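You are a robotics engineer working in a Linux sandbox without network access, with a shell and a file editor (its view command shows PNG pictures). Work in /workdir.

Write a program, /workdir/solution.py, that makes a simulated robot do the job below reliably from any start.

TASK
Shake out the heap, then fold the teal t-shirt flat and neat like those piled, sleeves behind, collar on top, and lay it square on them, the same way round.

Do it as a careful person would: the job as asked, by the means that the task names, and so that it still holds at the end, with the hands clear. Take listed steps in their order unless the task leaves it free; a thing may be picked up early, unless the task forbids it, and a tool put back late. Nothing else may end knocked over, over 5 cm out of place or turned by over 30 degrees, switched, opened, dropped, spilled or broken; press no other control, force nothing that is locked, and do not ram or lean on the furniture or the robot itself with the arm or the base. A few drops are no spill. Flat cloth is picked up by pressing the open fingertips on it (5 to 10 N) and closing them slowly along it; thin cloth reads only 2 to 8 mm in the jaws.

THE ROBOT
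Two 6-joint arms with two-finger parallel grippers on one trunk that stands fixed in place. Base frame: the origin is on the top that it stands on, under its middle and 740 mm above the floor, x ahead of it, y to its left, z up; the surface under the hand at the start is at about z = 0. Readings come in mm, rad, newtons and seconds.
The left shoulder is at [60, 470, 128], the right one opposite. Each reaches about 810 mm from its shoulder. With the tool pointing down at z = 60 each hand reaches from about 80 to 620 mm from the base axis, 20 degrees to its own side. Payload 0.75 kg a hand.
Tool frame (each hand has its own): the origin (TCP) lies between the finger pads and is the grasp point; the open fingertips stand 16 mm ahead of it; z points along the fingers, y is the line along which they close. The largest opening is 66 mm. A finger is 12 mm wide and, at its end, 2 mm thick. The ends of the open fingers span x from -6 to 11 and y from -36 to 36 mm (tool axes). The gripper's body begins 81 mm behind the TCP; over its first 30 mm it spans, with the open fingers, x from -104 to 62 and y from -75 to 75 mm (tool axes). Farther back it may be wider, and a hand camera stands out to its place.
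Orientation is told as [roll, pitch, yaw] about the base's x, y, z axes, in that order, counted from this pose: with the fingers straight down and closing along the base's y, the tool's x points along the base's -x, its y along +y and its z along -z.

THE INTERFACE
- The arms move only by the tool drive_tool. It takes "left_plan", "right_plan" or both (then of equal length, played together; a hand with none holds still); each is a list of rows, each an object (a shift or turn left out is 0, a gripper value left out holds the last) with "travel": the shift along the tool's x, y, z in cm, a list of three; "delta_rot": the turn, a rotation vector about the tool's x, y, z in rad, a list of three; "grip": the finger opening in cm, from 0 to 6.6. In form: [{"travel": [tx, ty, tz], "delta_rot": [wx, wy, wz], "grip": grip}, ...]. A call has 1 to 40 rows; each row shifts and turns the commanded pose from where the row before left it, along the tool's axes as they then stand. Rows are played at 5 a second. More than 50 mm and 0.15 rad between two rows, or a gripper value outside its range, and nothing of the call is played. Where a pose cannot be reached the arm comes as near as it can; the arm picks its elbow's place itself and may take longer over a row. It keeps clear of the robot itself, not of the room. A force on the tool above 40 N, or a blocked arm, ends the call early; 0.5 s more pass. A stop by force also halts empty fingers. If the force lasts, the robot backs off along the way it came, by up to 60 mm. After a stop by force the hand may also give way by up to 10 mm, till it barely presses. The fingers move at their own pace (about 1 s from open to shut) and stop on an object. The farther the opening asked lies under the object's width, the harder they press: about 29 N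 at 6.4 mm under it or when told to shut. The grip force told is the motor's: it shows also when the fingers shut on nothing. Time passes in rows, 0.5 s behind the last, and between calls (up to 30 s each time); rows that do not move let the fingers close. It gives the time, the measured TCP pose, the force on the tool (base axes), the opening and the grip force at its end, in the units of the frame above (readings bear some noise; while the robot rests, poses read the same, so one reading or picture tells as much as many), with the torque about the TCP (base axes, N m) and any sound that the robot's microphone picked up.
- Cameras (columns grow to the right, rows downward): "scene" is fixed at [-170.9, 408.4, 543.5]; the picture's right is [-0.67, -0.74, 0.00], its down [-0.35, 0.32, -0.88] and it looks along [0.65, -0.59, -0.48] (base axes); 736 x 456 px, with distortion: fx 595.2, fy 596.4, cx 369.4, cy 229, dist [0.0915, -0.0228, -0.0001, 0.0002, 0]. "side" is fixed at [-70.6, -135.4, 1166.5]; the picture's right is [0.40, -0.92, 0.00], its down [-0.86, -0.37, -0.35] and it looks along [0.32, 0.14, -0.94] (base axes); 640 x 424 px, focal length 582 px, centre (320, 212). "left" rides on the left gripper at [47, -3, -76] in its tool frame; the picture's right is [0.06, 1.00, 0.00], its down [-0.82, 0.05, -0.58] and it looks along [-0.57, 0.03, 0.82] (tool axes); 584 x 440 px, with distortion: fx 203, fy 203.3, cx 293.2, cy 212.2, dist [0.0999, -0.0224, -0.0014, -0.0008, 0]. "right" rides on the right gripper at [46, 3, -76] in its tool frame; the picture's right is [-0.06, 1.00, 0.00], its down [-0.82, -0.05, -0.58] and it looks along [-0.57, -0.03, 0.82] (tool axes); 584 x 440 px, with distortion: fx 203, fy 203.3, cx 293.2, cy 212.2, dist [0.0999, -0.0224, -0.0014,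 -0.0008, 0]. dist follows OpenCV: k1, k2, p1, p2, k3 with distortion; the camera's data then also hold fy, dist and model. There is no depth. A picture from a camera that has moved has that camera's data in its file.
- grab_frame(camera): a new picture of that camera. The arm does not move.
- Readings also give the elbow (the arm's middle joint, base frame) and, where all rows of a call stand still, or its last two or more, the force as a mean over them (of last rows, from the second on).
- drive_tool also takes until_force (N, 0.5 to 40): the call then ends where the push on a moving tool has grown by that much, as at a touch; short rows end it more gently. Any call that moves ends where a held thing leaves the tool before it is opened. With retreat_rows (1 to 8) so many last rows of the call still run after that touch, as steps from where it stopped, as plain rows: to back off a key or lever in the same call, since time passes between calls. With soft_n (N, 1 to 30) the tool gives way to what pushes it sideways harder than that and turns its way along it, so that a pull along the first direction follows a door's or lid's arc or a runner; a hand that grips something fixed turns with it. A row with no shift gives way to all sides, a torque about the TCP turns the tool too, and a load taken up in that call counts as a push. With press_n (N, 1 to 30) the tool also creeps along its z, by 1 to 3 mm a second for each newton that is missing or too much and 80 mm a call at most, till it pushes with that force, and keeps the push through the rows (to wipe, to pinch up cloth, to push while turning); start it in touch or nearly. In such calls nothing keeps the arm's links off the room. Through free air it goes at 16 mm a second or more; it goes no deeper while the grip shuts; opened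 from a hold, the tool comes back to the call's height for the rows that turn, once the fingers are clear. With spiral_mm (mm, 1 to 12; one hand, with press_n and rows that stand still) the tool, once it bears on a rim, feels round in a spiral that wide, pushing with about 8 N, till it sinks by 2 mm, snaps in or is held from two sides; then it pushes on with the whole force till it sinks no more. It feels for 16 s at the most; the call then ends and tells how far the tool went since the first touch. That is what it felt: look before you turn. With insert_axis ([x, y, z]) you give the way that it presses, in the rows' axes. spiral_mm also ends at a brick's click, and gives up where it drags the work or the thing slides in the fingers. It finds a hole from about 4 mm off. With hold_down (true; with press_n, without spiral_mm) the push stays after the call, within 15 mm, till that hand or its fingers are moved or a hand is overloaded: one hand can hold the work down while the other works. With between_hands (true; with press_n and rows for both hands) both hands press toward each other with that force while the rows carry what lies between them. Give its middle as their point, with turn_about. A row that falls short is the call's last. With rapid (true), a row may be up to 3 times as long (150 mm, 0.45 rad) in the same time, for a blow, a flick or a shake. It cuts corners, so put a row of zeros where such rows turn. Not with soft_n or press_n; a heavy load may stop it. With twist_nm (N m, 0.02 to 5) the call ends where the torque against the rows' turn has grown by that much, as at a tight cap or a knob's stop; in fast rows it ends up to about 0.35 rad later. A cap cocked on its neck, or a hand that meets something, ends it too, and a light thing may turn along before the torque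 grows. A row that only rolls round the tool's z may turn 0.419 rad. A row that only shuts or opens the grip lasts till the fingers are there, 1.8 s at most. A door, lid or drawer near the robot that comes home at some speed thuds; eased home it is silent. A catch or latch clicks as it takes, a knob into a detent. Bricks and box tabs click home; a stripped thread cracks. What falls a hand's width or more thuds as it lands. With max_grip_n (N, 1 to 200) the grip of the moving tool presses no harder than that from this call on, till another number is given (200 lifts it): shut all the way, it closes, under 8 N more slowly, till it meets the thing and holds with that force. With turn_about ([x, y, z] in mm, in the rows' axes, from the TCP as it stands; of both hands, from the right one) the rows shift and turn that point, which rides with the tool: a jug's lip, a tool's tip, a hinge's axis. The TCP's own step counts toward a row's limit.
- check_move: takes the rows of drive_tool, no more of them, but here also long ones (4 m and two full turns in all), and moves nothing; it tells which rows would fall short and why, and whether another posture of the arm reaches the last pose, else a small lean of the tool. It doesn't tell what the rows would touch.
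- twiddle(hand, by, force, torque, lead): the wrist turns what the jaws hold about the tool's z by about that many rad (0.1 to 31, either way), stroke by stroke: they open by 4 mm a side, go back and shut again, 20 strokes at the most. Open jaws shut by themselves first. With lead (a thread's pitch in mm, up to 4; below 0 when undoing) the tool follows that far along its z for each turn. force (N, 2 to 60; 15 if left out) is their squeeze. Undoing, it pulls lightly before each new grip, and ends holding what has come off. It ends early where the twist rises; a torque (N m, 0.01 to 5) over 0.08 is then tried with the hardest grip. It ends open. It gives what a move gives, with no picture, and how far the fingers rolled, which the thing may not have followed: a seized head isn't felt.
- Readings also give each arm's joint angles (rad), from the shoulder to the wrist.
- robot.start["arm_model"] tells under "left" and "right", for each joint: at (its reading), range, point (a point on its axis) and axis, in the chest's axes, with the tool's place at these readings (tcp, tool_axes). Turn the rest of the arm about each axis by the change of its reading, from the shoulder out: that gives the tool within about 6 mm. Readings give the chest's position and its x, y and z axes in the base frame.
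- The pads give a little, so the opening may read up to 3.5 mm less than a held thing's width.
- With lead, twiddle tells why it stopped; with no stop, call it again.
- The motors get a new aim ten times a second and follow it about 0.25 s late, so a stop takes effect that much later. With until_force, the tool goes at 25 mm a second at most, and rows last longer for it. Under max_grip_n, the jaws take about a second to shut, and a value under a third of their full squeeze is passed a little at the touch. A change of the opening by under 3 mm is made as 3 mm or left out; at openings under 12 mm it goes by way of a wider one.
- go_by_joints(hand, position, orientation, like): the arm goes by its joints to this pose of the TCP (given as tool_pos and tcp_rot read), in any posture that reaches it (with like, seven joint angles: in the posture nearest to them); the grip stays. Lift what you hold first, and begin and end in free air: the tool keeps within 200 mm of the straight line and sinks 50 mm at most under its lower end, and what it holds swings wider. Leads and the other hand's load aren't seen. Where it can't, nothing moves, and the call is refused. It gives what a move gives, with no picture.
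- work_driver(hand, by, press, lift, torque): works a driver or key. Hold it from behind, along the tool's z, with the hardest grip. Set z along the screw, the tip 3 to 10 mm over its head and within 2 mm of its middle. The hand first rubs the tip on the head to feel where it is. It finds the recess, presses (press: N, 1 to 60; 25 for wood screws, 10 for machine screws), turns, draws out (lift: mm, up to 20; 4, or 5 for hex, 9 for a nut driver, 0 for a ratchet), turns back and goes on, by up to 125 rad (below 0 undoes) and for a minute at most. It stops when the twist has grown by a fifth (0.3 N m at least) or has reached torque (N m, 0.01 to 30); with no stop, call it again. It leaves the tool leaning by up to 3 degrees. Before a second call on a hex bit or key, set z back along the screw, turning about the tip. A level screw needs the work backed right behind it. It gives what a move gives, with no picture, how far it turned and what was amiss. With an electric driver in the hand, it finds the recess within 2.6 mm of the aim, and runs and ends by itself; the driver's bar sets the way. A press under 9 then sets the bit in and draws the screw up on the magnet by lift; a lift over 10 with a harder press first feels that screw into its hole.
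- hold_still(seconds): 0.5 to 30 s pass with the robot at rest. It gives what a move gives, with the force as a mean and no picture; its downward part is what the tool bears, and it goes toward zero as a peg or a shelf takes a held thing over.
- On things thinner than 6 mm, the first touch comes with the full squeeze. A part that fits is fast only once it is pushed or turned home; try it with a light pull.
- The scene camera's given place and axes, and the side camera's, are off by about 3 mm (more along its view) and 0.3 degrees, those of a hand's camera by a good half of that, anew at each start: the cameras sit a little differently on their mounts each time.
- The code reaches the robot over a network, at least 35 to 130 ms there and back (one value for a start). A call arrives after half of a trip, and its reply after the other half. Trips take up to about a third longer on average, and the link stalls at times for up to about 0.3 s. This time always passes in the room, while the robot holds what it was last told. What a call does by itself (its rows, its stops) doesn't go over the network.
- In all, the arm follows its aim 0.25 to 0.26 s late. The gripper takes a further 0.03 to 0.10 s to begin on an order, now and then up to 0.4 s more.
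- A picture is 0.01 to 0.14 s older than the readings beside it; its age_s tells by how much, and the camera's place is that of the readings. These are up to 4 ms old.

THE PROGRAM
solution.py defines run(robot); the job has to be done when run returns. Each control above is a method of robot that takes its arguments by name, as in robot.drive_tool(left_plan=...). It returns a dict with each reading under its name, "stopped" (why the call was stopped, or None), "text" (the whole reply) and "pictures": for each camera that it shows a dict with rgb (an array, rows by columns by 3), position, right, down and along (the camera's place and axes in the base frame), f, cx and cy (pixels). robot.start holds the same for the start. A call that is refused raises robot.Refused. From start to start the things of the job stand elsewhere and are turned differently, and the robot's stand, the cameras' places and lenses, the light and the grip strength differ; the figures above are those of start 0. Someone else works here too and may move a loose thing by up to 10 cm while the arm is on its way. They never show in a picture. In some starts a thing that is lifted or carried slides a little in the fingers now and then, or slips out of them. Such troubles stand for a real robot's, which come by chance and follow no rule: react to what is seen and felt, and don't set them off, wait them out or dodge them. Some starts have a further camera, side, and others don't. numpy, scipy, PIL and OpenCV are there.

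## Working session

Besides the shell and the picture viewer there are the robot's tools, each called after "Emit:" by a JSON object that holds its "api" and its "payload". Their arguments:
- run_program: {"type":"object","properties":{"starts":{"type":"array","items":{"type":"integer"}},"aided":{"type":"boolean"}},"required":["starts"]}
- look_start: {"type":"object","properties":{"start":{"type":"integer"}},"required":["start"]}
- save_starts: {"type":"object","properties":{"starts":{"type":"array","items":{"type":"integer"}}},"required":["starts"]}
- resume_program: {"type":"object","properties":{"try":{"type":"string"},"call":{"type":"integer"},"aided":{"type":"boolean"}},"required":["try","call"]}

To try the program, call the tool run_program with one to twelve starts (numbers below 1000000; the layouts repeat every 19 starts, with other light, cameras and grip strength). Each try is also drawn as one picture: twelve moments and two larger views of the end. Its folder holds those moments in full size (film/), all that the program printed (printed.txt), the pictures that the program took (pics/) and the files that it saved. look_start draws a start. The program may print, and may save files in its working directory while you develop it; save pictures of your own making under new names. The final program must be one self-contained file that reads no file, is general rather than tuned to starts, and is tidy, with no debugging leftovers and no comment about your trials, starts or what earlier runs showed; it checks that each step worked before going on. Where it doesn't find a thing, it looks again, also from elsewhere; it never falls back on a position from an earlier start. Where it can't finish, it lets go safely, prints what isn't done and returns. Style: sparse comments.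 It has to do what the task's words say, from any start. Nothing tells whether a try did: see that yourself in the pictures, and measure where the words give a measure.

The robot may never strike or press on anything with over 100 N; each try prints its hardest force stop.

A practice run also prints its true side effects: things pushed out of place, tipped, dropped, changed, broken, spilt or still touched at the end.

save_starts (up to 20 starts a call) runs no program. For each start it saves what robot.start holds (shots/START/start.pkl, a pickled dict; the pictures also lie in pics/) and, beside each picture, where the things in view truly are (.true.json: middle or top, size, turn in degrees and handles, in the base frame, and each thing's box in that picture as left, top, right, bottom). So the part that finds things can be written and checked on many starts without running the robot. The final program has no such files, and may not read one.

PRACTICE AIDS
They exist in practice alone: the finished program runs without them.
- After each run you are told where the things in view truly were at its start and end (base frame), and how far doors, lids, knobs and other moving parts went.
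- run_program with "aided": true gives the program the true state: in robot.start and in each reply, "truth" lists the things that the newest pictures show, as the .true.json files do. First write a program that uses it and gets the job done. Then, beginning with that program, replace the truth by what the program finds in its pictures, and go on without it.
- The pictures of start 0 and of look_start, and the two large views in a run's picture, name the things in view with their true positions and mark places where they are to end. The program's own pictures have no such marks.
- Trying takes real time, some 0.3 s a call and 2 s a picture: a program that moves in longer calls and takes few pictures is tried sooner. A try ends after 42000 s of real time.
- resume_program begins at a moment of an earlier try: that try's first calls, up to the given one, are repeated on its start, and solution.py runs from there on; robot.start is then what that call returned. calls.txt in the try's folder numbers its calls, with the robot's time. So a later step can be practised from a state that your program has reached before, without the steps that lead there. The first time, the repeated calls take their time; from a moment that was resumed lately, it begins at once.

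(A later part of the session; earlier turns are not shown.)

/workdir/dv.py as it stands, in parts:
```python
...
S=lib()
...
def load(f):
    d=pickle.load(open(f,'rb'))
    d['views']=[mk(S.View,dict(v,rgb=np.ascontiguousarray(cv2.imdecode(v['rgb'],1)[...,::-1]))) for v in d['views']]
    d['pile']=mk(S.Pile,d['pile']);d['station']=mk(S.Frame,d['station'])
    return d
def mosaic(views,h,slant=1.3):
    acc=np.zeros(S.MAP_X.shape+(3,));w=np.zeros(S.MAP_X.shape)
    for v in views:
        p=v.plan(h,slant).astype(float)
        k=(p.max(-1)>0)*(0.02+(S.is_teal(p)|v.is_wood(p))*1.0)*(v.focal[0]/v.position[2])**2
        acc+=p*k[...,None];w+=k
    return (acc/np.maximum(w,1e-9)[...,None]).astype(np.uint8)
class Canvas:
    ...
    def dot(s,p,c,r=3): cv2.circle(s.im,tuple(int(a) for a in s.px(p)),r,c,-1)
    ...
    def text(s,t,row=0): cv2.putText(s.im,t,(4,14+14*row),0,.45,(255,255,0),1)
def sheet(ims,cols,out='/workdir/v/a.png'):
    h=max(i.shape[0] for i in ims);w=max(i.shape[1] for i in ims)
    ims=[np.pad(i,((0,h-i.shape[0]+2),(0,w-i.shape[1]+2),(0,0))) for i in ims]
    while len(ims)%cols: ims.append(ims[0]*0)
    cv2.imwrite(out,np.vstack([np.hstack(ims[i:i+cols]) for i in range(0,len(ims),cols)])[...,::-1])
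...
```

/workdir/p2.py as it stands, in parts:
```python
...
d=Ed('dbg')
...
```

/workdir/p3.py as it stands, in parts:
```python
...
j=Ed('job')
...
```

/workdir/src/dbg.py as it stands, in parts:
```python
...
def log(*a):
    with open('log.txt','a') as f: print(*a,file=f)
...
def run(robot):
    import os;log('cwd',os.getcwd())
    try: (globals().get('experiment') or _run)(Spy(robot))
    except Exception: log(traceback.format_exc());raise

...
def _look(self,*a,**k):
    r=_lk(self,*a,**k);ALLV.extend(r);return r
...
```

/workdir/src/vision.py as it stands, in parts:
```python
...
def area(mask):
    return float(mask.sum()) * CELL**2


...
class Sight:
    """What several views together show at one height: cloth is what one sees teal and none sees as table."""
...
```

View /workdir/v/a.png

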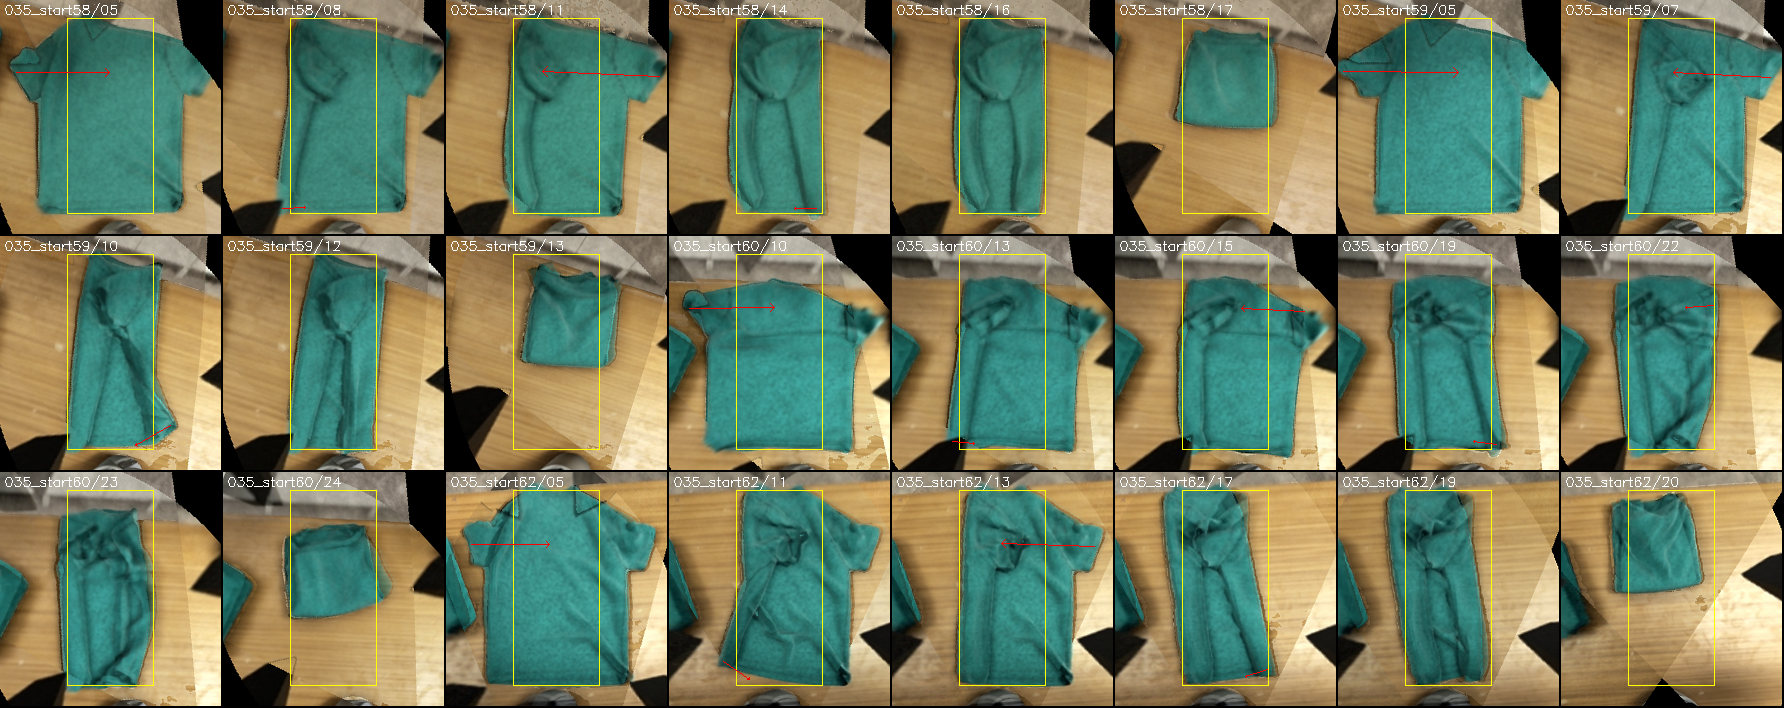

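```bash
cd /workdir && ls; ls old; for f in e10 e11 e12 e13 e14 e20 e21 e22; do echo "--- $f"; cat src/$f.py; done | cut -c1-220 | head -220
```

```text
br.py
ce.py
cls.py
crop.py
dv.py
ed.py
fake.py
fake2.py
fake3.py
fake4.py
fin.py
fv.py
ga.py
hm.py
hs.py
lay.py
lay2.py
lay3.py
lay4.py
lk.py
mast.py
mast2.py
mk.sh
mont.py
old
ort.py
p1.py
p2.py
p3.py
pics
piles.pkl
pk.py
pl.py
pv.py
queue.txt
raw.py
reg.py
reg2.py
reg3.py
runs
se.py
seq.py
shots
sl.py
solution.py
src
st.py
stack.py
start0
t1.py
t2.py
t3.py
t4.py
tables.pkl
util.py
v
wp.py
xv.py
dbg.py
motion.py
src_017
src_018
src_021
src_024
src_034
src_035
vision.py
--- e10

def run(robot):
    m=Mover(robot);L,R=m.arms;cal11(m)
    P={L:np.array([88,46.]),R:np.array([90,-94.])};Q={L:np.array([497,77.]),R:np.array([497,-63.])};u=np.array([1.,0])
    ln=lambda a,x:np.array([x,-.5*a.side])
    pinch2(m,{a:(P[a],u,ln(a,0),44) for a in P},'a')
    path={a:[dict(tip=at(P[a]+(Q[a]-P[a])*(1-np.cos(t))/2,24*t/np.pi+140*np.sin(t)**.8+4),lean=ln(a,-.3*t/np.pi)) for t in np.linspace(0,np.pi-1e-6,9)[1:]] for a in P}
    m.go({a:path[a][:4] for a in P},speed=200);snap(m,'b',['scene'])
    m.go({a:path[a][4:] for a in P},speed=200);show(m,'over');snap(m,'d',['scene','side'])
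    m.go({a:[dict(grip=25),dict(tip=at(Q[a]+u*30,32),speed=100),dict(tip=at(Q[a]+u*30,110))] for a in P})
    park(m);snap(m,'e')
--- e11

def run(robot):
    m=Mover(robot);L,R=m.arms;cal11(m);a=L
    P=mask_of(m,'s',(400,0));lo=P[:,0].min();mid=P[P[:,0]<lo+40][:,1].mean();log(P.min(0),P.max(0),mid)
    p=np.array([lo+8,mid]);u=np.array([1.,0])
    pinch2(m,{a:(p,u,UPRIGHT,56)},'a')
    c=np.array([368.,384]);f=heading(np.radians(20))
    m.go({a:[dict(tip=at(p+u*25,80)),dict(tip=at(p+u*80,160))]},speed=150);snap(m,'b',['scene'])
    m.go({a:[dict(tip=at(p+u*130,290))]},speed=150);snap(m,'c',['scene'])
    m.go({a:[dict(tip=at(c-f*130,300),yaw=a.yaw+np.radians(20))]},speed=150);snap(m,'d',['scene','side'])
    m.go({a:[dict(tip=at(c-f*110,260)),dict(tip=at(c-f*60,180)),dict(tip=at(c+f*20,110),lean=-f*.3),dict(tip=at(c+f*75,72),lean=-f*.6),dict(tip=at(c+f*105,58))]},speed=120);show(m,'laid');snap(m,'e',['scene','side'])
    m.go({a:[dict(grip=35),dict(tip=a.tip+at(f*40,10),speed=100),dict(tip=a.tip+at(f*40,120))]})
    m.go({a:[dict(tip=np.array([120,700,260.]),lean=UPRIGHT)]});snap(m,'f')
--- e12

def experiment(robot):
    j=Job(robot);m=j.mover;j.pile=Pile((600,400),0);j.station=Frame((60,0),0)
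    def say(t): pass
    m.travel({a:dict(tip=a.home,yaw=0.,lean=UPRIGHT) for a in j.arms});say('home')
    # crosswise lay
    frame=Frame((280,0),np.pi/2);j.twist={j.left:-np.pi/2,j.right:np.pi/2};half=133
    m.travel({a:dict(tip=at((280,146*a.side),485),yaw=j.twist[a],lean=UPRIGHT) for a in j.arms})
    middle=Frame((280,0),0)
    p=chain(j.swing_to(middle, half, Frame(frame.place((190, 0)), frame.angle), half, (485, 450)),
                         j.abreast(frame, half, [(190, 380), (190, 290)]),
                         j.abreast(frame, half, [(184, 180)], 0.45, 0.3, 0.2),
                         j.abreast(frame, half, [(72, 140), (30, 130), (20, 125)], 0.42, 0.42, 0.7))
    m.go(j.eased(p));say('cross')
    m.go({a:[dict(tip=a.tip+[0,0,100])] for a in j.arms});say('up')
--- e13

def experiment(robot):
    j=resumed(robot,'021_start10');L,R=j.arms;packet=Frame((291.4,-14.3),np.radians(-1.4));pile=j.pile
    j.observe(packet.place((110,0)),12.)
    arm=L;spot=packet.place((DEPTH,0));end=pile.length/2-14-DEPTH/2
    drift = arm.azimuth(pile.place((end, 0))) - arm.azimuth(spot)
    spin = drift + wrap(pile.angle - packet.angle - drift)
    j.pinch({arm: Grasp(spot, packet.along, opening=OPENING, spin=spin - drift, leeway=0.0)})
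    watch(j,R,(210,-200,150),(400,0));peek(j,'pinched',['right'])
    for s,z in [(25, 70), (50,130),(80, 180), (130, 290)]:
        j.carry({arm:[dict(tip=at(packet.place((s,0)),z))]},speed=150);peek(j,f'z{z}',['right'])
    path = [dict(tip=at(pile.place((end + s, 0)), pile.height + z), lean=-k * pile.along) for s, z, k in j.descent]
    j.carry({arm: arm.route(path[0]["tip"], yaw=arm.yaw + spin, lean=UPRIGHT) + [dict(rows=3)]}, speed=150)
    watch(j,R,(300,0,150),(280,330));peek(j,'over',['right'])
    j.carry({arm: path[1:4]}, speed=120);peek(j,'half',['right'])
    j.carry({arm: path[4:]}, speed=120);peek(j,'down',['right'])
    j.release({arm: pile.along}, 30);peek(j,'off',['right'])
    final(j)
DEPTH,OPENING=20,66.
--- e14

def experiment(robot):
    j=Job(robot);m=j.mover;rng=np.random.default_rng(0);out=[]
    m.travel({a:dict(tip=a.home,yaw=0.,lean=UPRIGHT) for a in j.arms})
    for r in j.arms:
      for op in (45.,0.):
        m.travel({a:dict(tip=at((170,150*a.side),150) if a is r else a.home,yaw=a.azimuth((170,150*a.side)),lean=UPRIGHT,grip=op) for a in j.arms})
        for k in range(170):
            b=rng.uniform(-.5,1.5)*r.side;place=heading(b)*rng.uniform(55,125);z=rng.choice([0.,20.,40.])
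            yaw=r.azimuth(place)+rng.uniform(-2.5,2.5);lean=-heading(b+rng.uniform(-1.2,1.2))*rng.uniform(0,.6)
            st=r.state();rows=[]
            for step in (dict(tip=at(heading(b)*190,z+30),yaw=yaw,lean=lean),dict(tip=at(place,z))):
                rr,poses,s2=r.leg(step,1);rows+=rr;r.restore(s2)
            pose=r.command;r.restore(st)
            t=robot.check_move(**{r.name+'_plan':rows})['text']
            out.append((r.name,op,pose,t))
    pickle.dump(out,open('mast.pkl','wb'))
--- e20

def which(robot):
    import os
    n=int(os.getcwd().split('start')[-1].split('_')[0]);run=[r for r in sorted(os.listdir('/workdir/runs')) if r.startswith('024_') and r.endswith(f'start{n}')][0]
    l=[x for x in open(f'/workdir/runs/{run}/log.txt') if x.startswith('< fold_half')][-1]
    v=[float(x) for x in re.findall(r'-?\d+\.?\d*',l.split('Frame')[1])]
    return resumed(robot,run),Frame(v[:2],np.radians(v[2]))
def experiment(robot):
    j,p=which(robot)
    p=j.packet_frame(p);log('packet',_fmt(p))
    goal=Frame(p.place((180,0)),p.angle)
    j.flip(p,goal,0.)
    q=j.packet_frame(Frame(goal.origin,goal.angle+np.pi));log('face up',_fmt(q),'in goal',goal.coords(q.origin))
    j.stack(q)
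    j.rest(j.arms)
--- e21

def which(robot):
    import os
    n=int(os.getcwd().split('start')[-1].split('_')[0]);run=[r for r in sorted(os.listdir('/workdir/runs')) if r.startswith('024_') and r.endswith(f'start{n}')][0]
    l=[x for x in open(f'/workdir/runs/{run}/log.txt') if x.startswith('< fold_half')][-1]
    v=[float(x) for x in re.findall(r'-?\d+\.?\d*',l.split('Frame')[1])]
    return resumed(robot,run),Frame(v[:2],np.radians(v[2]))
def variant():
    q=open('/workdir/queue.txt').read().strip().split('\n');open('/workdir/queue.txt','w').write('\n'.join(q[1:]));log('VARIANT',q[0]);return q[0]
def one_hand(j,packet,spot,opening=45.,tilt=0.,face_up=False,take=20,closing=None,smooth=()):
    pile=j.pile;spot=np.array(spot,float);L=pile.length
    d=unit((L/2,0)-spot);H=((np.array([(L,60),(L,-60),(L-30,92),(L-30,-92),(0,95),(0,-95)])-spot)@d).max()
    dw=packet.place(d)-packet.origin;p=packet.place(spot)
    target=pile.place((L/2-spot[0],-spot[1] if face_up else spot[1]));w=unit(target-pile.origin);target=target-take*w
    arm=j.arm_for(p,target,target-H*w);other=j.left if arm is j.right else j.right
    drift=arm.azimuth(target)-arm.azimuth(p)
    spin=drift+wrap(bearing(w)-bearing(-dw if face_up else dw)-drift)
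    c=dw if closing is None else packet.place(closing)-packet.origin
    side=perp(c)*np.sign(perp(c)@(p-arm.shoulder[:2]))
    j.pinch({arm:Grasp(p,c,tilt*side,opening,spin=spin-drift,leeway=0.)})
    lean0=arm.lean
    k=H/200
    try: watch(j,other,at(p+unit(other.shoulder[:2]-p)*300,330),p,.6)
    except Setback as x: log('no watch',x)
    j.carry({arm:[dict(tip=at(p+k*s*dw,k*z)) for s,z in ((7,75),(32,130),(62,180),(100,260))]+[dict(rows=3)]},speed=150)
    peek(j,'lift',[other.name,'scene'])
    R=turn([0,0,spin])[:2,:2]
    path=[dict(tip=at(target+k*s*w,pile.height+16+k*(z-16)),lean=R@lean0-b*w*(tilt==0)) for s,z,b in j.descent]
    j.carry({arm:arm.route(path[0]['tip'],yaw=arm.yaw+spin,lean=R@lean0)+[dict(rows=3)]},speed=150)
    peek(j,'hang',['side'])
    j.carry({arm:path[1:4]},speed=120)
    peek(j,'half',['side'])
    j.carry({arm:path[4:]},speed=120)
    j.release({arm:w},30)
    final(j)
    for s in smooth:
        g=Grasp(pile.place((s,0)),pile.across,opening=12.,leeway=0.);plans,_=j.plan_grasps({arm:g})
        j.mover.travel({arm:dict(plans[arm],tip=at(g.place,140))})
        j.go({arm:[dict(tip=at(g.place,pile.height+8),speed=90)]})
        for _ in range(6):
            if arm.force[2]>6: break
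            j.go({arm:[dict(tip=arm.tip-[0,0,3])]})
        j.go({arm:[dict(grip=66,rows=7),dict(tip=at(g.place,140))]})
    if smooth: final(j)
def flipped(j,p):
    goal=Frame(p.place((180,0)),p.angle);j.flip(p,goal,0.)
    return j.packet_frame(Frame(goal.origin,goal.angle+np.pi))
def beside(j,p,offset,lift=90,opening=66.,depth=23,take=20):
    pile=j.pile;goal=Frame(pile.place((pile.length/2-13,-offset)),pile.angle)
    j.flip(p,goal,25. if offset<170 else 0.)
    views=j.eyes.look(pile.place((0,-offset)));j.sight=s=Sight(views,25.);dump('look',views,j,height=25.)
    c=pile.coords(s.points);right=borders(c,-50,50)[0];ends=borders(c[:,::-1],right+25,right+60);log('right',right,'ends',ends)
    j.sight=Sight(views,25.,pile)
    arm=j.left;width=190 if offset>170 else 178;s0=ends.mean()
    spot=pile.place((s0,right+width-depth));log('spot',pile.coords(spot))
    j.pinch({arm:Grasp(spot,pile.across,UPRIGHT,opening,leeway=0.)})
    v0=pile.coords(spot)[1];v1=pile.width/2-depth-take
    if offset>170: pts=[(v0,45),(v0+5,lift),(-60,lift+10),(0,lift),(v1-25,pile.height+30),(v1,pile.height+16)]
    else: pts=[(v0+5,pile.height+22),(v1-10,pile.height+22),(v1,pile.height+16)]
    path=[dict(tip=at(pile.place((s0*(v1-v)/(v1-v0),v)),z)) for v,z in pts]
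    for part in (path[:2],path[2:4],path[4:]):
        if part: j.carry({arm:part},speed=100);peek(j,'drag',['side'])
    j.release({arm:pile.across},30)
    final(j)
def experiment(robot):
    j,p=which(robot);j.spy=lambda *a:0
    p=j.packet_frame(p);log('packet',_fmt(p))
    eval(variant())
--- e22

def experiment(robot):
    j=Job(robot) if 'arm_model' in robot.start else resumed(robot,'024_start38');m=j.mover;rng=np.random.default_rng(1);out=[]
    for a in j.arms: a.errors[:]=0;a.adopt(*a.reading)
    m.travel({a:dict(tip=a.home,yaw=0.,lean=UPRIGHT) for a in j.arms})
    for r in j.arms[:1]:
      for kind,n in (('mast',700),('base',500)):
        k=0
        while k<n:
            if kind=='mast': b=rng.uniform(-.6,2.6)*r.side;c=np.zeros(2);place=heading(b)*rng.uniform(80,220);z=rng.choice([5.,20.,60.,140.,260.,300.])
            else: b=rng.uniform(-2.9,.4)*r.side;c=r.shoulder[:2];place=c+heading(b)*rng.uniform(130,290);z=rng.choice([20.,60.,140.,260.,300.])
            yaw=r.azimuth(place)+rng.uniform(-2.7,2.7);lean=heading(rng.uniform(0,6.3))*rng.uniform(0,.7);tip=at(place,z)
            axes=r.axes_for(tip,yaw,lean);cl=gap(r.balls(tip,axes),r.fixed)
            if not -25<cl<(35 if kind=='mast' else 70): continue
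            k+=1;st=r.state();rows=[]
            for step in (dict(tip=at(r.shoulder[:2]+heading(r.azimuth(place)/2)*300,300),yaw=yaw/2),dict(tip=at(place+heading(b)*110,z+30),yaw=yaw,lean=lean),dict(tip=tip)):
                rr,poses,s2=r.leg(step,1);rows+=rr;r.restore(s2)
            pose=r.command;r.restore(st)
            try: t=robot.check_move(**{r.name+'_plan':rows})['text']
            except robot.Refused as e: t='refused '+str(e)
            out.append((r.name,kind,pose,t))
    pickle.dump(out,open('mast.pkl','wb'))
```

```bash
cd /workdir && ls runs | sed 's/_start.*//' | uniq -c | tr '\n' ' '; for r in 035 036; do for d in runs/${r}_*; do echo -n "$d "; grep -m1 '^pile' $d/log.txt | cut -c1-130; done; done
```

```text
      1 003       2 004       1 005       4 006       3 007       1 008       1 009       1 010       1 011       1 012       1 013       8 015      12 016      12 017      12 018       1 019       1 020      12 021       1 022       1 023      12 024       1 025       1 026       1 027       1 028       1 029       1 030       1 031       1 032       1 033       1 034      12 035       6 036 runs/035_start57 pile Pile([513.2 254.1],-20.7,224x193x35,fl [552.3 238.1]) station Frame([65.5 12.5],-14.3) (array([ 0.5,  0.1,  0. , -1.6,  1.4, 
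runs/035_start58 pile Pile([522.5 135.1],-48.6,224x190x36,fl [552.9 105.4]) station Frame([ 61.5 -13.3],-29.1) (array([-0.7,  0.8, -1.2,  2.3,  2.4
runs/035_start59 pile Pile([475.1 186.8],-44.6,223x190x37,fl [506.3 159.1]) station Frame([ 60.9 -13.8],-27.6) (array([ 0.6, -0.1, -0.2, -2.5, -0.4
runs/035_start60 pile Pile([421.4  88.7],-70.8,225x190x37,fl [436.4  49.6]) station Frame([ 85.3 -15. ],-44.2) (array([ 0.2,  0.3, -0.9, -0.4,  0.7
runs/035_start61 pile Pile([ 298.4 -474. ],176.8,225x188x36,fl [ 256.5 -471.8]) station Frame([ 82.4 -21.6],-2.8) (array([ 1. ,  0. ,  0.1, -2.4, -
runs/035_start62 pile Pile([274.4 275.4],14.0,220x183x37,fl [315.5 283.6]) station Frame([59.9 -3.1],-5.6) (array([-0.2,  0.3, -0.3,  1. , -2.5,  1
runs/035_start63 pile Pile([306.2 132.6],-63.7,223x192x40,fl [324.4  94. ]) station Frame([ 28.9 -35.3],-33.9) (array([ 0.7, -0.1, -0.6, -2. ,  2.4
runs/035_start67 pile Pile([364.1 338.3],8.0,220x188x35,fl [406.1 343.2]) station Frame([ 82.4 -20.3],-2.7) (array([-1.4,  0.1,  0.7,  3.4,  1.1, -
runs/035_start69 pile Pile([255.7 297.8],-17.8,220x185x37,fl [295.4 284.1]) station Frame([60.5  4. ],-8.0) (array([-0.2,  0.6, -0.5,  1.2,  1. , -
runs/035_start70 pile Pile([336.9 119.8],-30.6,222x191x38,fl [372.   96.4]) station Frame([ 54.5 -27.2],-38.3) (array([-0.8,  0.1,  0.1,  2.9,  0.9
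runs/035_start72 pile Pile([-133.1  263.2],68.8,225x189x39,fl [-118.1  300.7]) station Frame([ 82.8 -38. ],0.2) (array([ 0.3,  0.2, -0.8, -0.6, -0.
runs/035_start75 pile Pile([299.5 147.8],-21.7,223x188x38,fl [337.5 130.2]) station Frame([ 44.3 -44.1],-28.7) (array([-1.4,  0.3,  0.3,  5.2,  0.1
runs/036_start77 pile Pile([521.9 133.4],-46.1,222x187x35,fl [550.8 103.4]) station Frame([ 63.8 -12.6],-29.3) (array([-0.9,  0.3, -0.6,  2.2,  2.3
runs/036_start79 pile Pile([426.   83.6],-71.3,227x192x34,fl [440.8  43.5]) station Frame([ 88.6 -22.8],-44.0) (array([ 0.2, -0. , -0.7, -0.3,  0.6
runs/036_start81 pile Pile([275.9 278.4],14.3,221x185x37,fl [317.7 287.3]) station Frame([ 61.1 -25.1],-2.6) (array([-0.3,  0.1, -0.4,  0.9, -2.4, 
runs/036_start82 pile Pile([314.1 140.5],-63.0,222x187x37,fl [331.7 101.6]) station Frame([ 41.2 -50.1],-32.8) (array([ 0.7,  0.4, -0.9, -2.1,  2.5
runs/036_start83 pile Pile([491.5 276.6],-49.1,221x192x36,fl [517.8 245. ]) station Frame([62.7  0.1],-9.0) (array([ 0.5, -0.1, -0.1, -1.9,  0.3, -
runs/036_start86 pile Pile([354.6 341.6],7.2,222x190x34,fl [396.8 346.8]) station Frame([ 82.4 -20.3],-2.7) (array([-1.1,  0.3,  0.3,  3.6,  1.3, -
```

```bash
cd /workdir && K=1 python fin.py 1.2 5 '035_start*'
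```

```text
035_start60 c25 f7 l15 r40 fl 26 -6 z58 pile 224x188
035_start61 c16 f6 l10 r22 fl 20 -13 z69 pile 223x188
035_start70 c23 f-0 l10 r13 fl 22 3 z73 pile 221x190
035_start72 c15 f10 l4 r21 fl 18 -3 z72 pile 227x190
```

View /workdir/v/a.png

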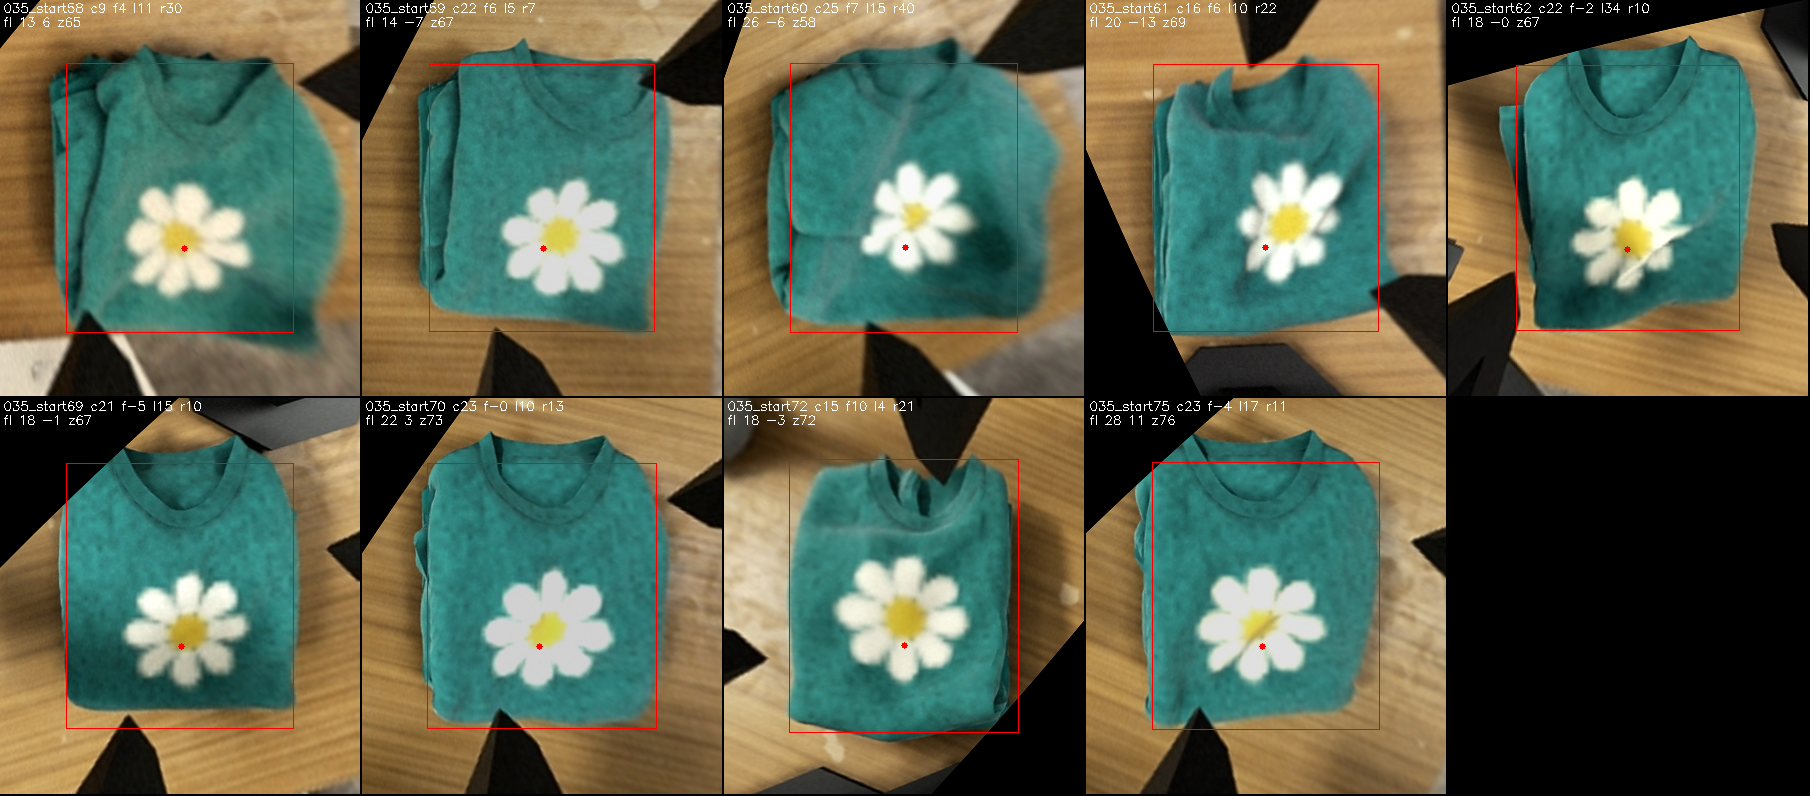

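```bash
cd /workdir && cat > rs.py <<'E'
"""looks with the action that followed. rs.py zoom cols from run..."""
from dv import *
import re
from multiprocessing import Pool
z=float(sys.argv[1]);cols=int(sys.argv[2])
def nums(t): return [float(x) for x in re.findall(r'-?\d+\.?\d*',t)]
def one(a):
    f,acts,pts=a;d=load(f);h=d['height'];s=S.Sight(d['views'],h,d['pile'])
    m=s.points.mean(0) if len(s.points) else np.array([250,0]);fit=300
    c=Canvas(mosaic([v for v in d['views'] if v.focal[0]<260],h),(m[0]-fit,m[0]+fit,m[1]-fit,m[1]+fit),z)
    for p in pts: c.dot(p,(255,0,0))
    c.text(f[14:-9]+' %.0f'%(S.area(s.cloth)/1000));c.text(' '.join(acts),1);return c.im
jobs=[]
for r in sys.argv[3:]:
    r,_,first=r.partition(':');last=None;mine=[]
    for l in open(f'runs/{r}/log.txt'):
        if l.startswith('  dump') and ' look ' in l:
            last=[f'runs/{r}/{int(l.split()[1]):02d}_look.pkl',[],[]];mine.append((int(l.split()[1]),last))
        if last is None: continue
        m=re.match(r'> (spread|lay_flat|turn_over|pull_out|fold_sides|take_off|lay_from)',l)
        if m: last[1].append(m[1])
        if l.startswith('  SETBACK'): last[1].append('!')
        if l.startswith('> pinch'): last[2]+=[np.array(nums(x)[:2]) for x in l.split('G(')[1:]]
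    jobs+=[j for k,j in mine if k>=int(first or 0) and set(j[1])-{'!'}]
sheet(Pool(2).map(one,jobs),cols)
E
python rs.py 0.75 8 036_start77:8 036_start79:10 036_start82:19 036_start86:18 036_start83:17
```

```text
(no output)
```

View /workdir/v/a.png

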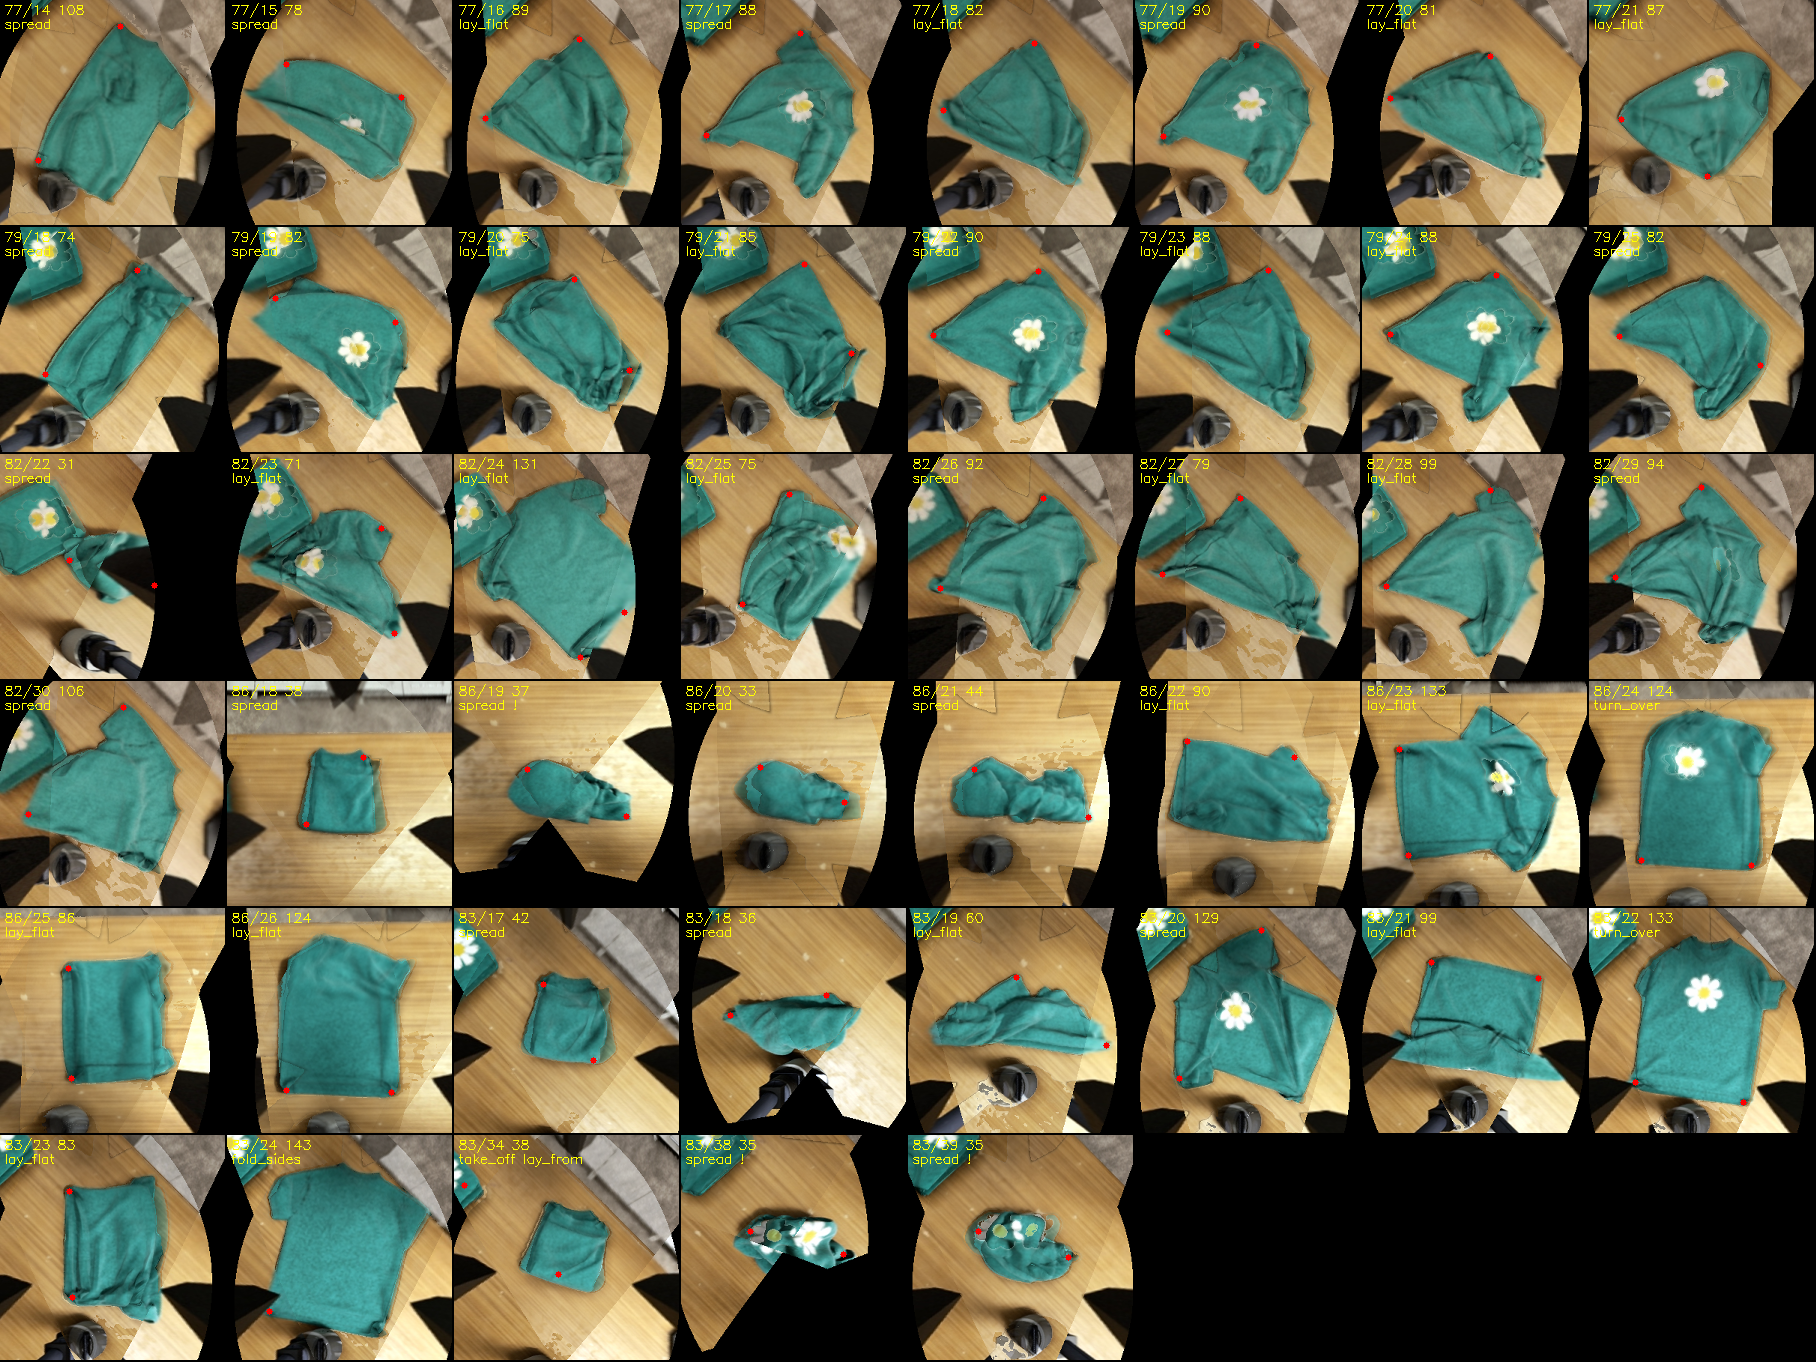

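```bash
cd /workdir && awk '/dump 38 look/,0' runs/036_start83/log.txt | cut -c1-200 | head -60; sed -n '/# Folding/,/def strip_frame/p' old/src_035/job.py
```

```text
  dump 38 look calls 488
> spread call 488 []
< plan_grasps [{left:{yaw:-1.81, lean:[-0.1 -0.3], grip:45.00}, right:{yaw:1.33, lean:[0.1 0.3], grip:45.00}}, 5.82]
> pinch call 488 [{left:G([273. 144.],166,sp 0.1), right:G([ 211.6 -103.1],166,sp 0.1)}]
< plan_grasps [{left:{yaw:-1.81, lean:[-0.1 -0.3], grip:45.00}, right:{yaw:1.33, lean:[0.1 0.3], grip:45.00}}, 5.82]
  reg 109(3,2.6) 159(5,1.4)
  go 489 t682 real 7502  | l [273. 144. 135.] e [1. 1. 9.] F [ 1. -0.  5.] o 44.8 | r [ 212. -103.  135.] e [2. 2. 4.] F [-1. -1.  3.] o 44.8
  reg 26(4,1.3) 22(4,1.1)
  go 493 t684 real 7506  | l [273. 144.  40.] e [ 1. -1.  9.] F [ 2. -1.  4.] o 44.8 | r [ 212. -103.   40.] e [3. 3. 7.] F [0. 3. 5.] o 44.8
  go 494 t685 real 7511  | l [273. 144.   2.] e [ 1. -2.  8.] F [ 2. -2.  5.] o 44.8 | r [ 212. -103.    2.] e [1. 1. 7.] F [1. 2. 6.] o 44.8
  go 495 t686 real 7518  | l [273. 144.  -1.] e [ 1. -2.  7.] F [ 1. -1.  6.] o 44.8 | r [ 212. -103.   -1.] e [1. 0. 7.] F [2. 2. 5.] o 44.8
  go 496 t687 real 7526  | l [273. 144.  -4.] e [ 1. -2.  8.] F [ 2. -2.  4.] o 44.8 | r [ 212. -103.   -4.] e [1. 1. 8.] F [3. 2. 9.] o 44.8
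  go 497 t687 real 7533  | l [273. 144.  -6.] e [ 1. -3. 10.] F [-0.  1. 14.] o 45.2 | r [ 212. -103.   -6.] e [ 1.  2. 10.] F [ 2.  0. 15.] o 45.2
  go 498 t690 real 7558  | l [273. 144.  -6.] e [-3. -2. 10.] F [-5.  7. 17.] o 0.0 | r [ 212. -103.   -6.] e [-5.  4. 10.] F [-3. -2. 12.] o 4.0
  go 499 t691 real 7571  | l [273. 144.  60.] e [-3.  3. -6.] F [ 1. -1. -7.] o 44.8
  go 500 t692 real 7579  | l [270. 138.  40.] e [ 1. -1.  7.] F [ 0. -0.  6.] o 44.8
  go 501 t693 real 7589  | l [270. 138.   2.] e [ 1. -1.  8.] F [ 1. -0.  4.] o 44.8
  go 502 t694 real 7597  | l [270. 138.  -1.] e [ 1. -1.  8.] F [ 2. -2.  5.] o 44.8
  go 503 t695 real 7604  | l [270. 138.  -4.] e [ 0. -1.  8.] F [ 1. -1.  7.] o 44.8
  go 504 t696 real 7611  | l [270. 138.  -7.] e [ 1. -1. 11.] F [ 0.  2. 14.] o 45.2
  go 505 t698 real 7633  | l [270. 138.  -7.] e [-5. -2. 10.] F [-5.  7. 19.] o 0.0
  go 506 t699 real 7642  | l [270. 138.  60.] e [-4.  2. -6.] F [ 0. -0. -8.] o 45.2
  go 507 t700 real 7647  | l [267. 131.  40.] e [ 1. -2.  7.] F [ 1. -0.  5.] o 45.2
  go 508 t701 real 7657  | l [267. 131.   2.] e [-1.  0.  7.] F [ 1. -2.  5.] o 45.2
  go 509 t702 real 7663  | l [267. 131.  -1.] e [-1.  0.  7.] F [ 2. -1.  6.] o 45.2
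  go 510 t703 real 7670  | l [267. 131.  -4.] e [-1.  1.  8.] F [ 1. -2. 10.] o 45.2
  go 511 t704 real 7676  | l [267. 131.  -7.] e [-1.  1. 11.] F [ 1.  3. 18.] o 46.0
  go 512 t706 real 7697  | l [267. 131.  -7.] e [-6.  0. 11.] F [-5.  7. 18.] o 0.0
  SETBACK pinch a hand has no cloth
PRINT a hand has no cloth
> recover call 512 []
  go 513 t709 real 7713  | l [267. 131.  -7.] e [ 7. -1. 11.] F [ 3. -0.  9.] o 39.2 | r [ 212. -103.   -6.] e [-6.  5. 10.] F [-0.  0.  2.] o 39.6
  go 514 t710 real 7723  | l [267. 131. 140.] e [-4.  5. -7.] F [ 1. -1. -7.] o 40.0
  go 515 t712 real 7730  | r [ 212. -103.  140.] e [-4. -3. -8.] F [ 0.  0. -6.] o 39.6
> observe call 515 []
  go 516 t714 real 7731  | l [158. 215. 360.] e [-4.  4. -1.] F [ 0. -0. -7.] o 66.0 | r [ 165. -161.  360.] e [-1. -2. -3.] F [ 1.  0. -9.] o 65.6
< observe Sight(34428,white 0)
  dump 39 look calls 519
> spread call 519 []
< plan_grasps [{left:{yaw:-1.85, lean:[-0.1 -0.3], grip:45.00}, right:{yaw:1.29, lean:[0.1 0.3], grip:45.00}}, 5.70]
> pinch call 519 [{left:G([273.5 144.3],164,sp 0.1), right:G([203.8 -98.3],164,sp 0.1)}]
< plan_grasps [{left:{yaw:-1.85, lean:[-0.1 -0.3], grip:45.00}, right:{yaw:1.29, lean:[0.1 0.3], grip:45.00}}, 5.70]
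  reg 166(1,1.6) 187(2,1.6)
  go 520 t717 real 7737  | l [273. 144. 135.] e [ 2. -0.  6.] F [-3.  4.  1.] o 44.8 | r [204. -98. 135.] e [-2. -2.  7.] F [1. 2. 5.] o 44.8
  reg 24(3,0.8) 24(9,3.4)
  go 524 t719 real 7741  | l [273. 144.  40.] e [ 4. -2.  7.] F [ 1. -1.  5.] o 44.8 | r [204. -98.  40.] e [-2.  1.  8.] F [0. 3. 5.] o 44.8
  go 525 t720 real 7743  | l [273. 144.   2.] e [ 0. -0.  7.] F [ 2. -2.  5.] o 44.8 | r [204. -98.   2.] e [0. 1. 7.] F [-0.  3.  5.] o 44.8
  go 526 t721 real 7748  | l [273. 144.  -1.] e [ 0. -1.  7.] F [ 2. -2.  5.] o 44.8 | r [204. -98.  -1.] e [1. 1. 7.] F [0. 3. 7.] o 44.8
  go 527 t722 real 7753  | l [273. 144.  -4.] e [ 1. -1.  8.] F [ 3. -0.  8.] o 45.2 | r [204. -98.  -4.] e [1. 2. 9.] F [-0.  0. 10.] o 44.8
  go 528 t723 real 7758  | l [273. 144.  -5.] e [ 1. -1.  9.] F [-0.  1. 13.] o 45.2
  go 529 t726 real 7779  | l [273. 144.  -5.] e [-4. -1.  9.] F [-4.  4. 15.] o 0.0 | r [204. -98.  -4.] e [-0.  3.  9.] F [-2.  1. 10.] o 4.8
  go 530 t727 real 7787  | l [273. 144.  60.] e [-5.  3. -6.] F [ 1. -2. -7.] o 45.2
  go 531 t728 real 7792  | l [268. 140.  40.] e [-1.  0.  7.] F [ 1. -1.  6.] o 45.2
  go 532 t729 real 7800  | l [268. 140.   2.] e [-0. -1.  7.] F [ 1. -2.  5.] o 45.2
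  go 533 t730 real 7806  | l [268. 140.  -1.] e [-1. -1.  7.] F [ 2. -2.  6.] o 45.2
  go 534 t731 real 7811  | l [268. 140.  -4.] e [ 0. -1.  7.] F [ 1. -0.  6.] o 45.2
  go 535 t732 real 7816  | l [268. 140.  -6.] e [ 1. -1. 10.] F [ 0.  1. 15.] o 46.0
  go 536 t734 real 7835  | l [268. 140.  -6.] e [-3. -1. 10.] F [-6.  9. 16.] o 0.0
  go 537 t735 real 7843  | l [268. 140.  60.] e [-3.  4. -5.] F [ 0. -1. -8.] o 44.8
  go 538 t736 real 7848  | l [262. 137.  40.] e [ 1. -0.  7.] F [ 1. -1.  5.] o 44.8
    # Folding

    def crease_excess(self, frame, side, rows):
        """While a flap is held: how much too far out its crease lies at these rows."""
        sight = Sight(self.eyes.glance(self.arms), 7.0, self.pile, 2.5)
        slide = median_seen(edges(sight, frame, -side, rows) - edges(self.sight, frame, -side, rows), 0.0)
        return median_seen(edges(sight, frame, side, rows) + np.clip(slide, -5, 25) - self.pile.crease(), 0.0)

    def fold_over(self, frame, side, start, end, arc, rows=None):
        """Pinch the cloth's edge at start, lay it over on end, and draw it on until the crease at rows is in place."""
        room = end[1] + self.pile.crease() - 25
        start, end = frame.place(np.multiply([start, end], (1, side)))
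        arm, way = self.arm_for(start, end), unit(end - start)
        self.pinch({arm: Grasp(start, way, spin=wrap(arm.azimuth(start) - arm.azimuth(end)), leeway=1.2)})
        self.carry({arm: [dict(tip=at(start + (end - start) * (1 - np.cos(np.pi * t)) / 2,
                                      4 + 13 * t + arc * np.sin(np.pi * t * 0.9999)**0.8), lean=-0.5 * t * way)
                          for t in np.arange(1, 7) / 6]}, speed=160)
        room = min(room, 60)
        while rows is not None and (pull := min(1.8 * self.crease_excess(frame, side, rows), 30, room)) > 5:
            self.carry({arm: [dict(tip=arm.tip - at(side * pull * frame.across, 0)), {}]}, speed=80)
            room -= pull
        self.release({arm: -side * frame.across})

    def next_fold(self, frame, side, hem_folded):
        """What is to be folded over next on that side, as the arguments of fold_over; None if it is all in."""
        half = self.pile.width / 2
        coords = frame.coords(self.sight.points) * (1, side)
        sleeve = borders(coords, 306, 324)[1]
        if sleeve > half + 40:
            start = np.array([315, sleeve - 8])
            while start[1] > 150 and not self.pinchable(frame.place(start * (1, side))):
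                start[1] -= 4
            end = np.array([315, 2 * half + 20 - start[1]])
            return start, end, min(95, 0.55 * (start[1] - end[1])), CHEST_ROWS
        out = coords[(coords[:, 1] > half + (20 if hem_folded else 8)) & (coords[:, 0] < 110)]
        if len(out) > 15:
            start = extreme(out, (-0.6, 1)) + (5, -7)
            end = np.array([14, min(2 * half - start[1], start[1] - 50)])
            return start, end, 0.4 * (start[1] - end[1]), HEM_ROWS
        out = coords[(coords[:, 1] > half + 20) & (sample(self.table, self.sight.points) > 15)]
        if len(out) > 15:
            start = extreme(out, (0, 1)) - (0, 6)
            end = np.array([start[0], min(2 * half - start[1], start[1] - 50)])
            return start, end, 0.4 * (start[1] - end[1]), None
        return None

    def fold_side(self, frame, side):
        """Fold a side on to the back: first by its sleeve, then by its hem, then by whatever still sticks out."""
        opposite, hem_folded = edges(self.sight, frame, -side, SIDE_ROWS), False
        for _ in range(5):
            fold = self.next_fold(frame, side, hem_folded)
            if fold is None:
                break
            try:
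                self.fold_over(frame, side, *fold)
                hem_folded |= fold[-1] is HEM_ROWS
            except Setback as setback:
                print(setback)
                self.recover()
            frame = follow(self.observe(frame.place((220, 0)), 5.0), frame, -side, opposite)
        return frame

    def fold_sides(self, frame):
        """Fold both sides with their sleeves on to the back, the second one along the first."""
        frame = self.fold_side(frame, 1)
        crease = self.pile.crease()
        frame = follow(self.sight, frame, 1, np.clip(edges(self.sight, frame, 1, SIDE_ROWS), crease, crease + 8))
        return self.fold_side(frame, -1)

    def strip_frame(self, frame):
```

```bash
cd /workdir && awk '/dump 19 look/,/dump 20 look/' runs/036_start86/log.txt | cut -c1-200 | head -30; grep -h -E 'SETBACK|TEXT' runs/03[56]_*/log.txt | sed -E 's/[0-9.]+/N/g' | cut -c1-150 | sort | uniq -c | sort -rn | head -30
```

```text
  dump 19 look calls 197
> spread call 197 []
< plan_grasps [{left:{yaw:-2.02, lean:[-0.1 -0.3], grip:45.00}, right:{yaw:1.12, lean:[0.1 0.3], grip:45.00}}, 4.43]
> pinch call 197 [{left:G([205.7  30.5],154,sp 0.4), right:G([  78.5 -233.5],154,sp 0.4)}]
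< plan_grasps [{left:{yaw:-2.02, lean:[-0.1 -0.3], grip:45.00}, right:{yaw:1.12, lean:[0.1 0.3], grip:45.00}}, 4.43]
  reg 141(7,2.9) 138(4,2.1)
  go 198 t286 real 2658  | l [206.  31. 135.] e [ 4. -0.  8.] F [ 2. -2.  5.] o 45.1 | r [  78. -233.  135.] e [2. 4. 5.] F [1. 5. 4.] o 45.1
  SETBACK pinch the shirt has been moved
PRINT the shirt has been moved
> recover call 200 []
  reg 17(12,5.6) 30(5,3.5)
  go 201 t288 real 2660  | l [206.  31. 135.] e [ 4. -0.  8.] F [ 1. -1.  5.] o 45.1 | r [  78. -233.  135.] e [2. 4. 5.] F [1. 4. 3.] o 45.1
  go 202 t289 real 2661  | l [206.  31. 140.] e [3. 1. 3.] F [-3.  7. -2.] o 45.1
  go 203 t290 real 2662  | r [  78. -233.  140.] e [ 1.  1. -0.] F [ 1.  2. -7.] o 45.1
> observe call 203 []
  go 204 t292 real 2663  | l [140. 157. 360.] e [ 3. -1. -3.] F [ 2. -2. -5.] o 66.0 | r [  99. -271.  360.] e [1. 1. 2.] F [ -2.  -3. -10.] o 66.0
< observe Sight(32668,white 0)
  dump 20 look calls 206
      7   TEXT N N rows right hand out of reach, approached as far as the arm can: row N (row N: the arm can't take that pose from this posture; short by N mm
      6   TEXT N N rows right hand out of reach, approached as far as the arm can: row N (row N: the arm would meet the robot's body; short by N mm and N rad)
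      6   TEXT N N rows left hand out of reach, approached as far as the arm can: row N (row N: the arm can't take that pose from this posture; short by N mm 
      5   SETBACK pinch a hand has no cloth
      4   TEXT N N rows stopped in row N (left hand): the held thing left the tool; the commanded pose is now the measured one
      3   TEXT N N rows left hand out of reach, approached as far as the arm can: row N (row N: the arm would meet the robot's body; short by N mm and N rad)
      3   SETBACK pinch no room for a hand
      3   SETBACK find_pile the cloth is not where it should be
      3   SETBACK carry_over an arm would touch the robot
      2   SETBACK spread stopped in row N (left hand): the held thing left the tool
      1   TEXT N N rows left hand out of reach, approached as far as the arm can: row N (row N: the arm is stretched; short by N mm and N rad)
      1   SETBACK strip_frame the sides are not folded evenly
      1   SETBACK pinch the shirt has been moved
      1   SETBACK pinch out of reach, approached as far as the arm can: row N (row N: the arm would meet the robot's body
      1   SETBACK packet_frame the folded shirt is not square or not of the pile's size
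      1   SETBACK observe out of reach, approached as far as the arm can: row N (row N: the arm can't take that pose from this posture
      1   SETBACK carry_over out of reach, approached as far as the arm can: row N (row N: the arm would meet the robot's body
```

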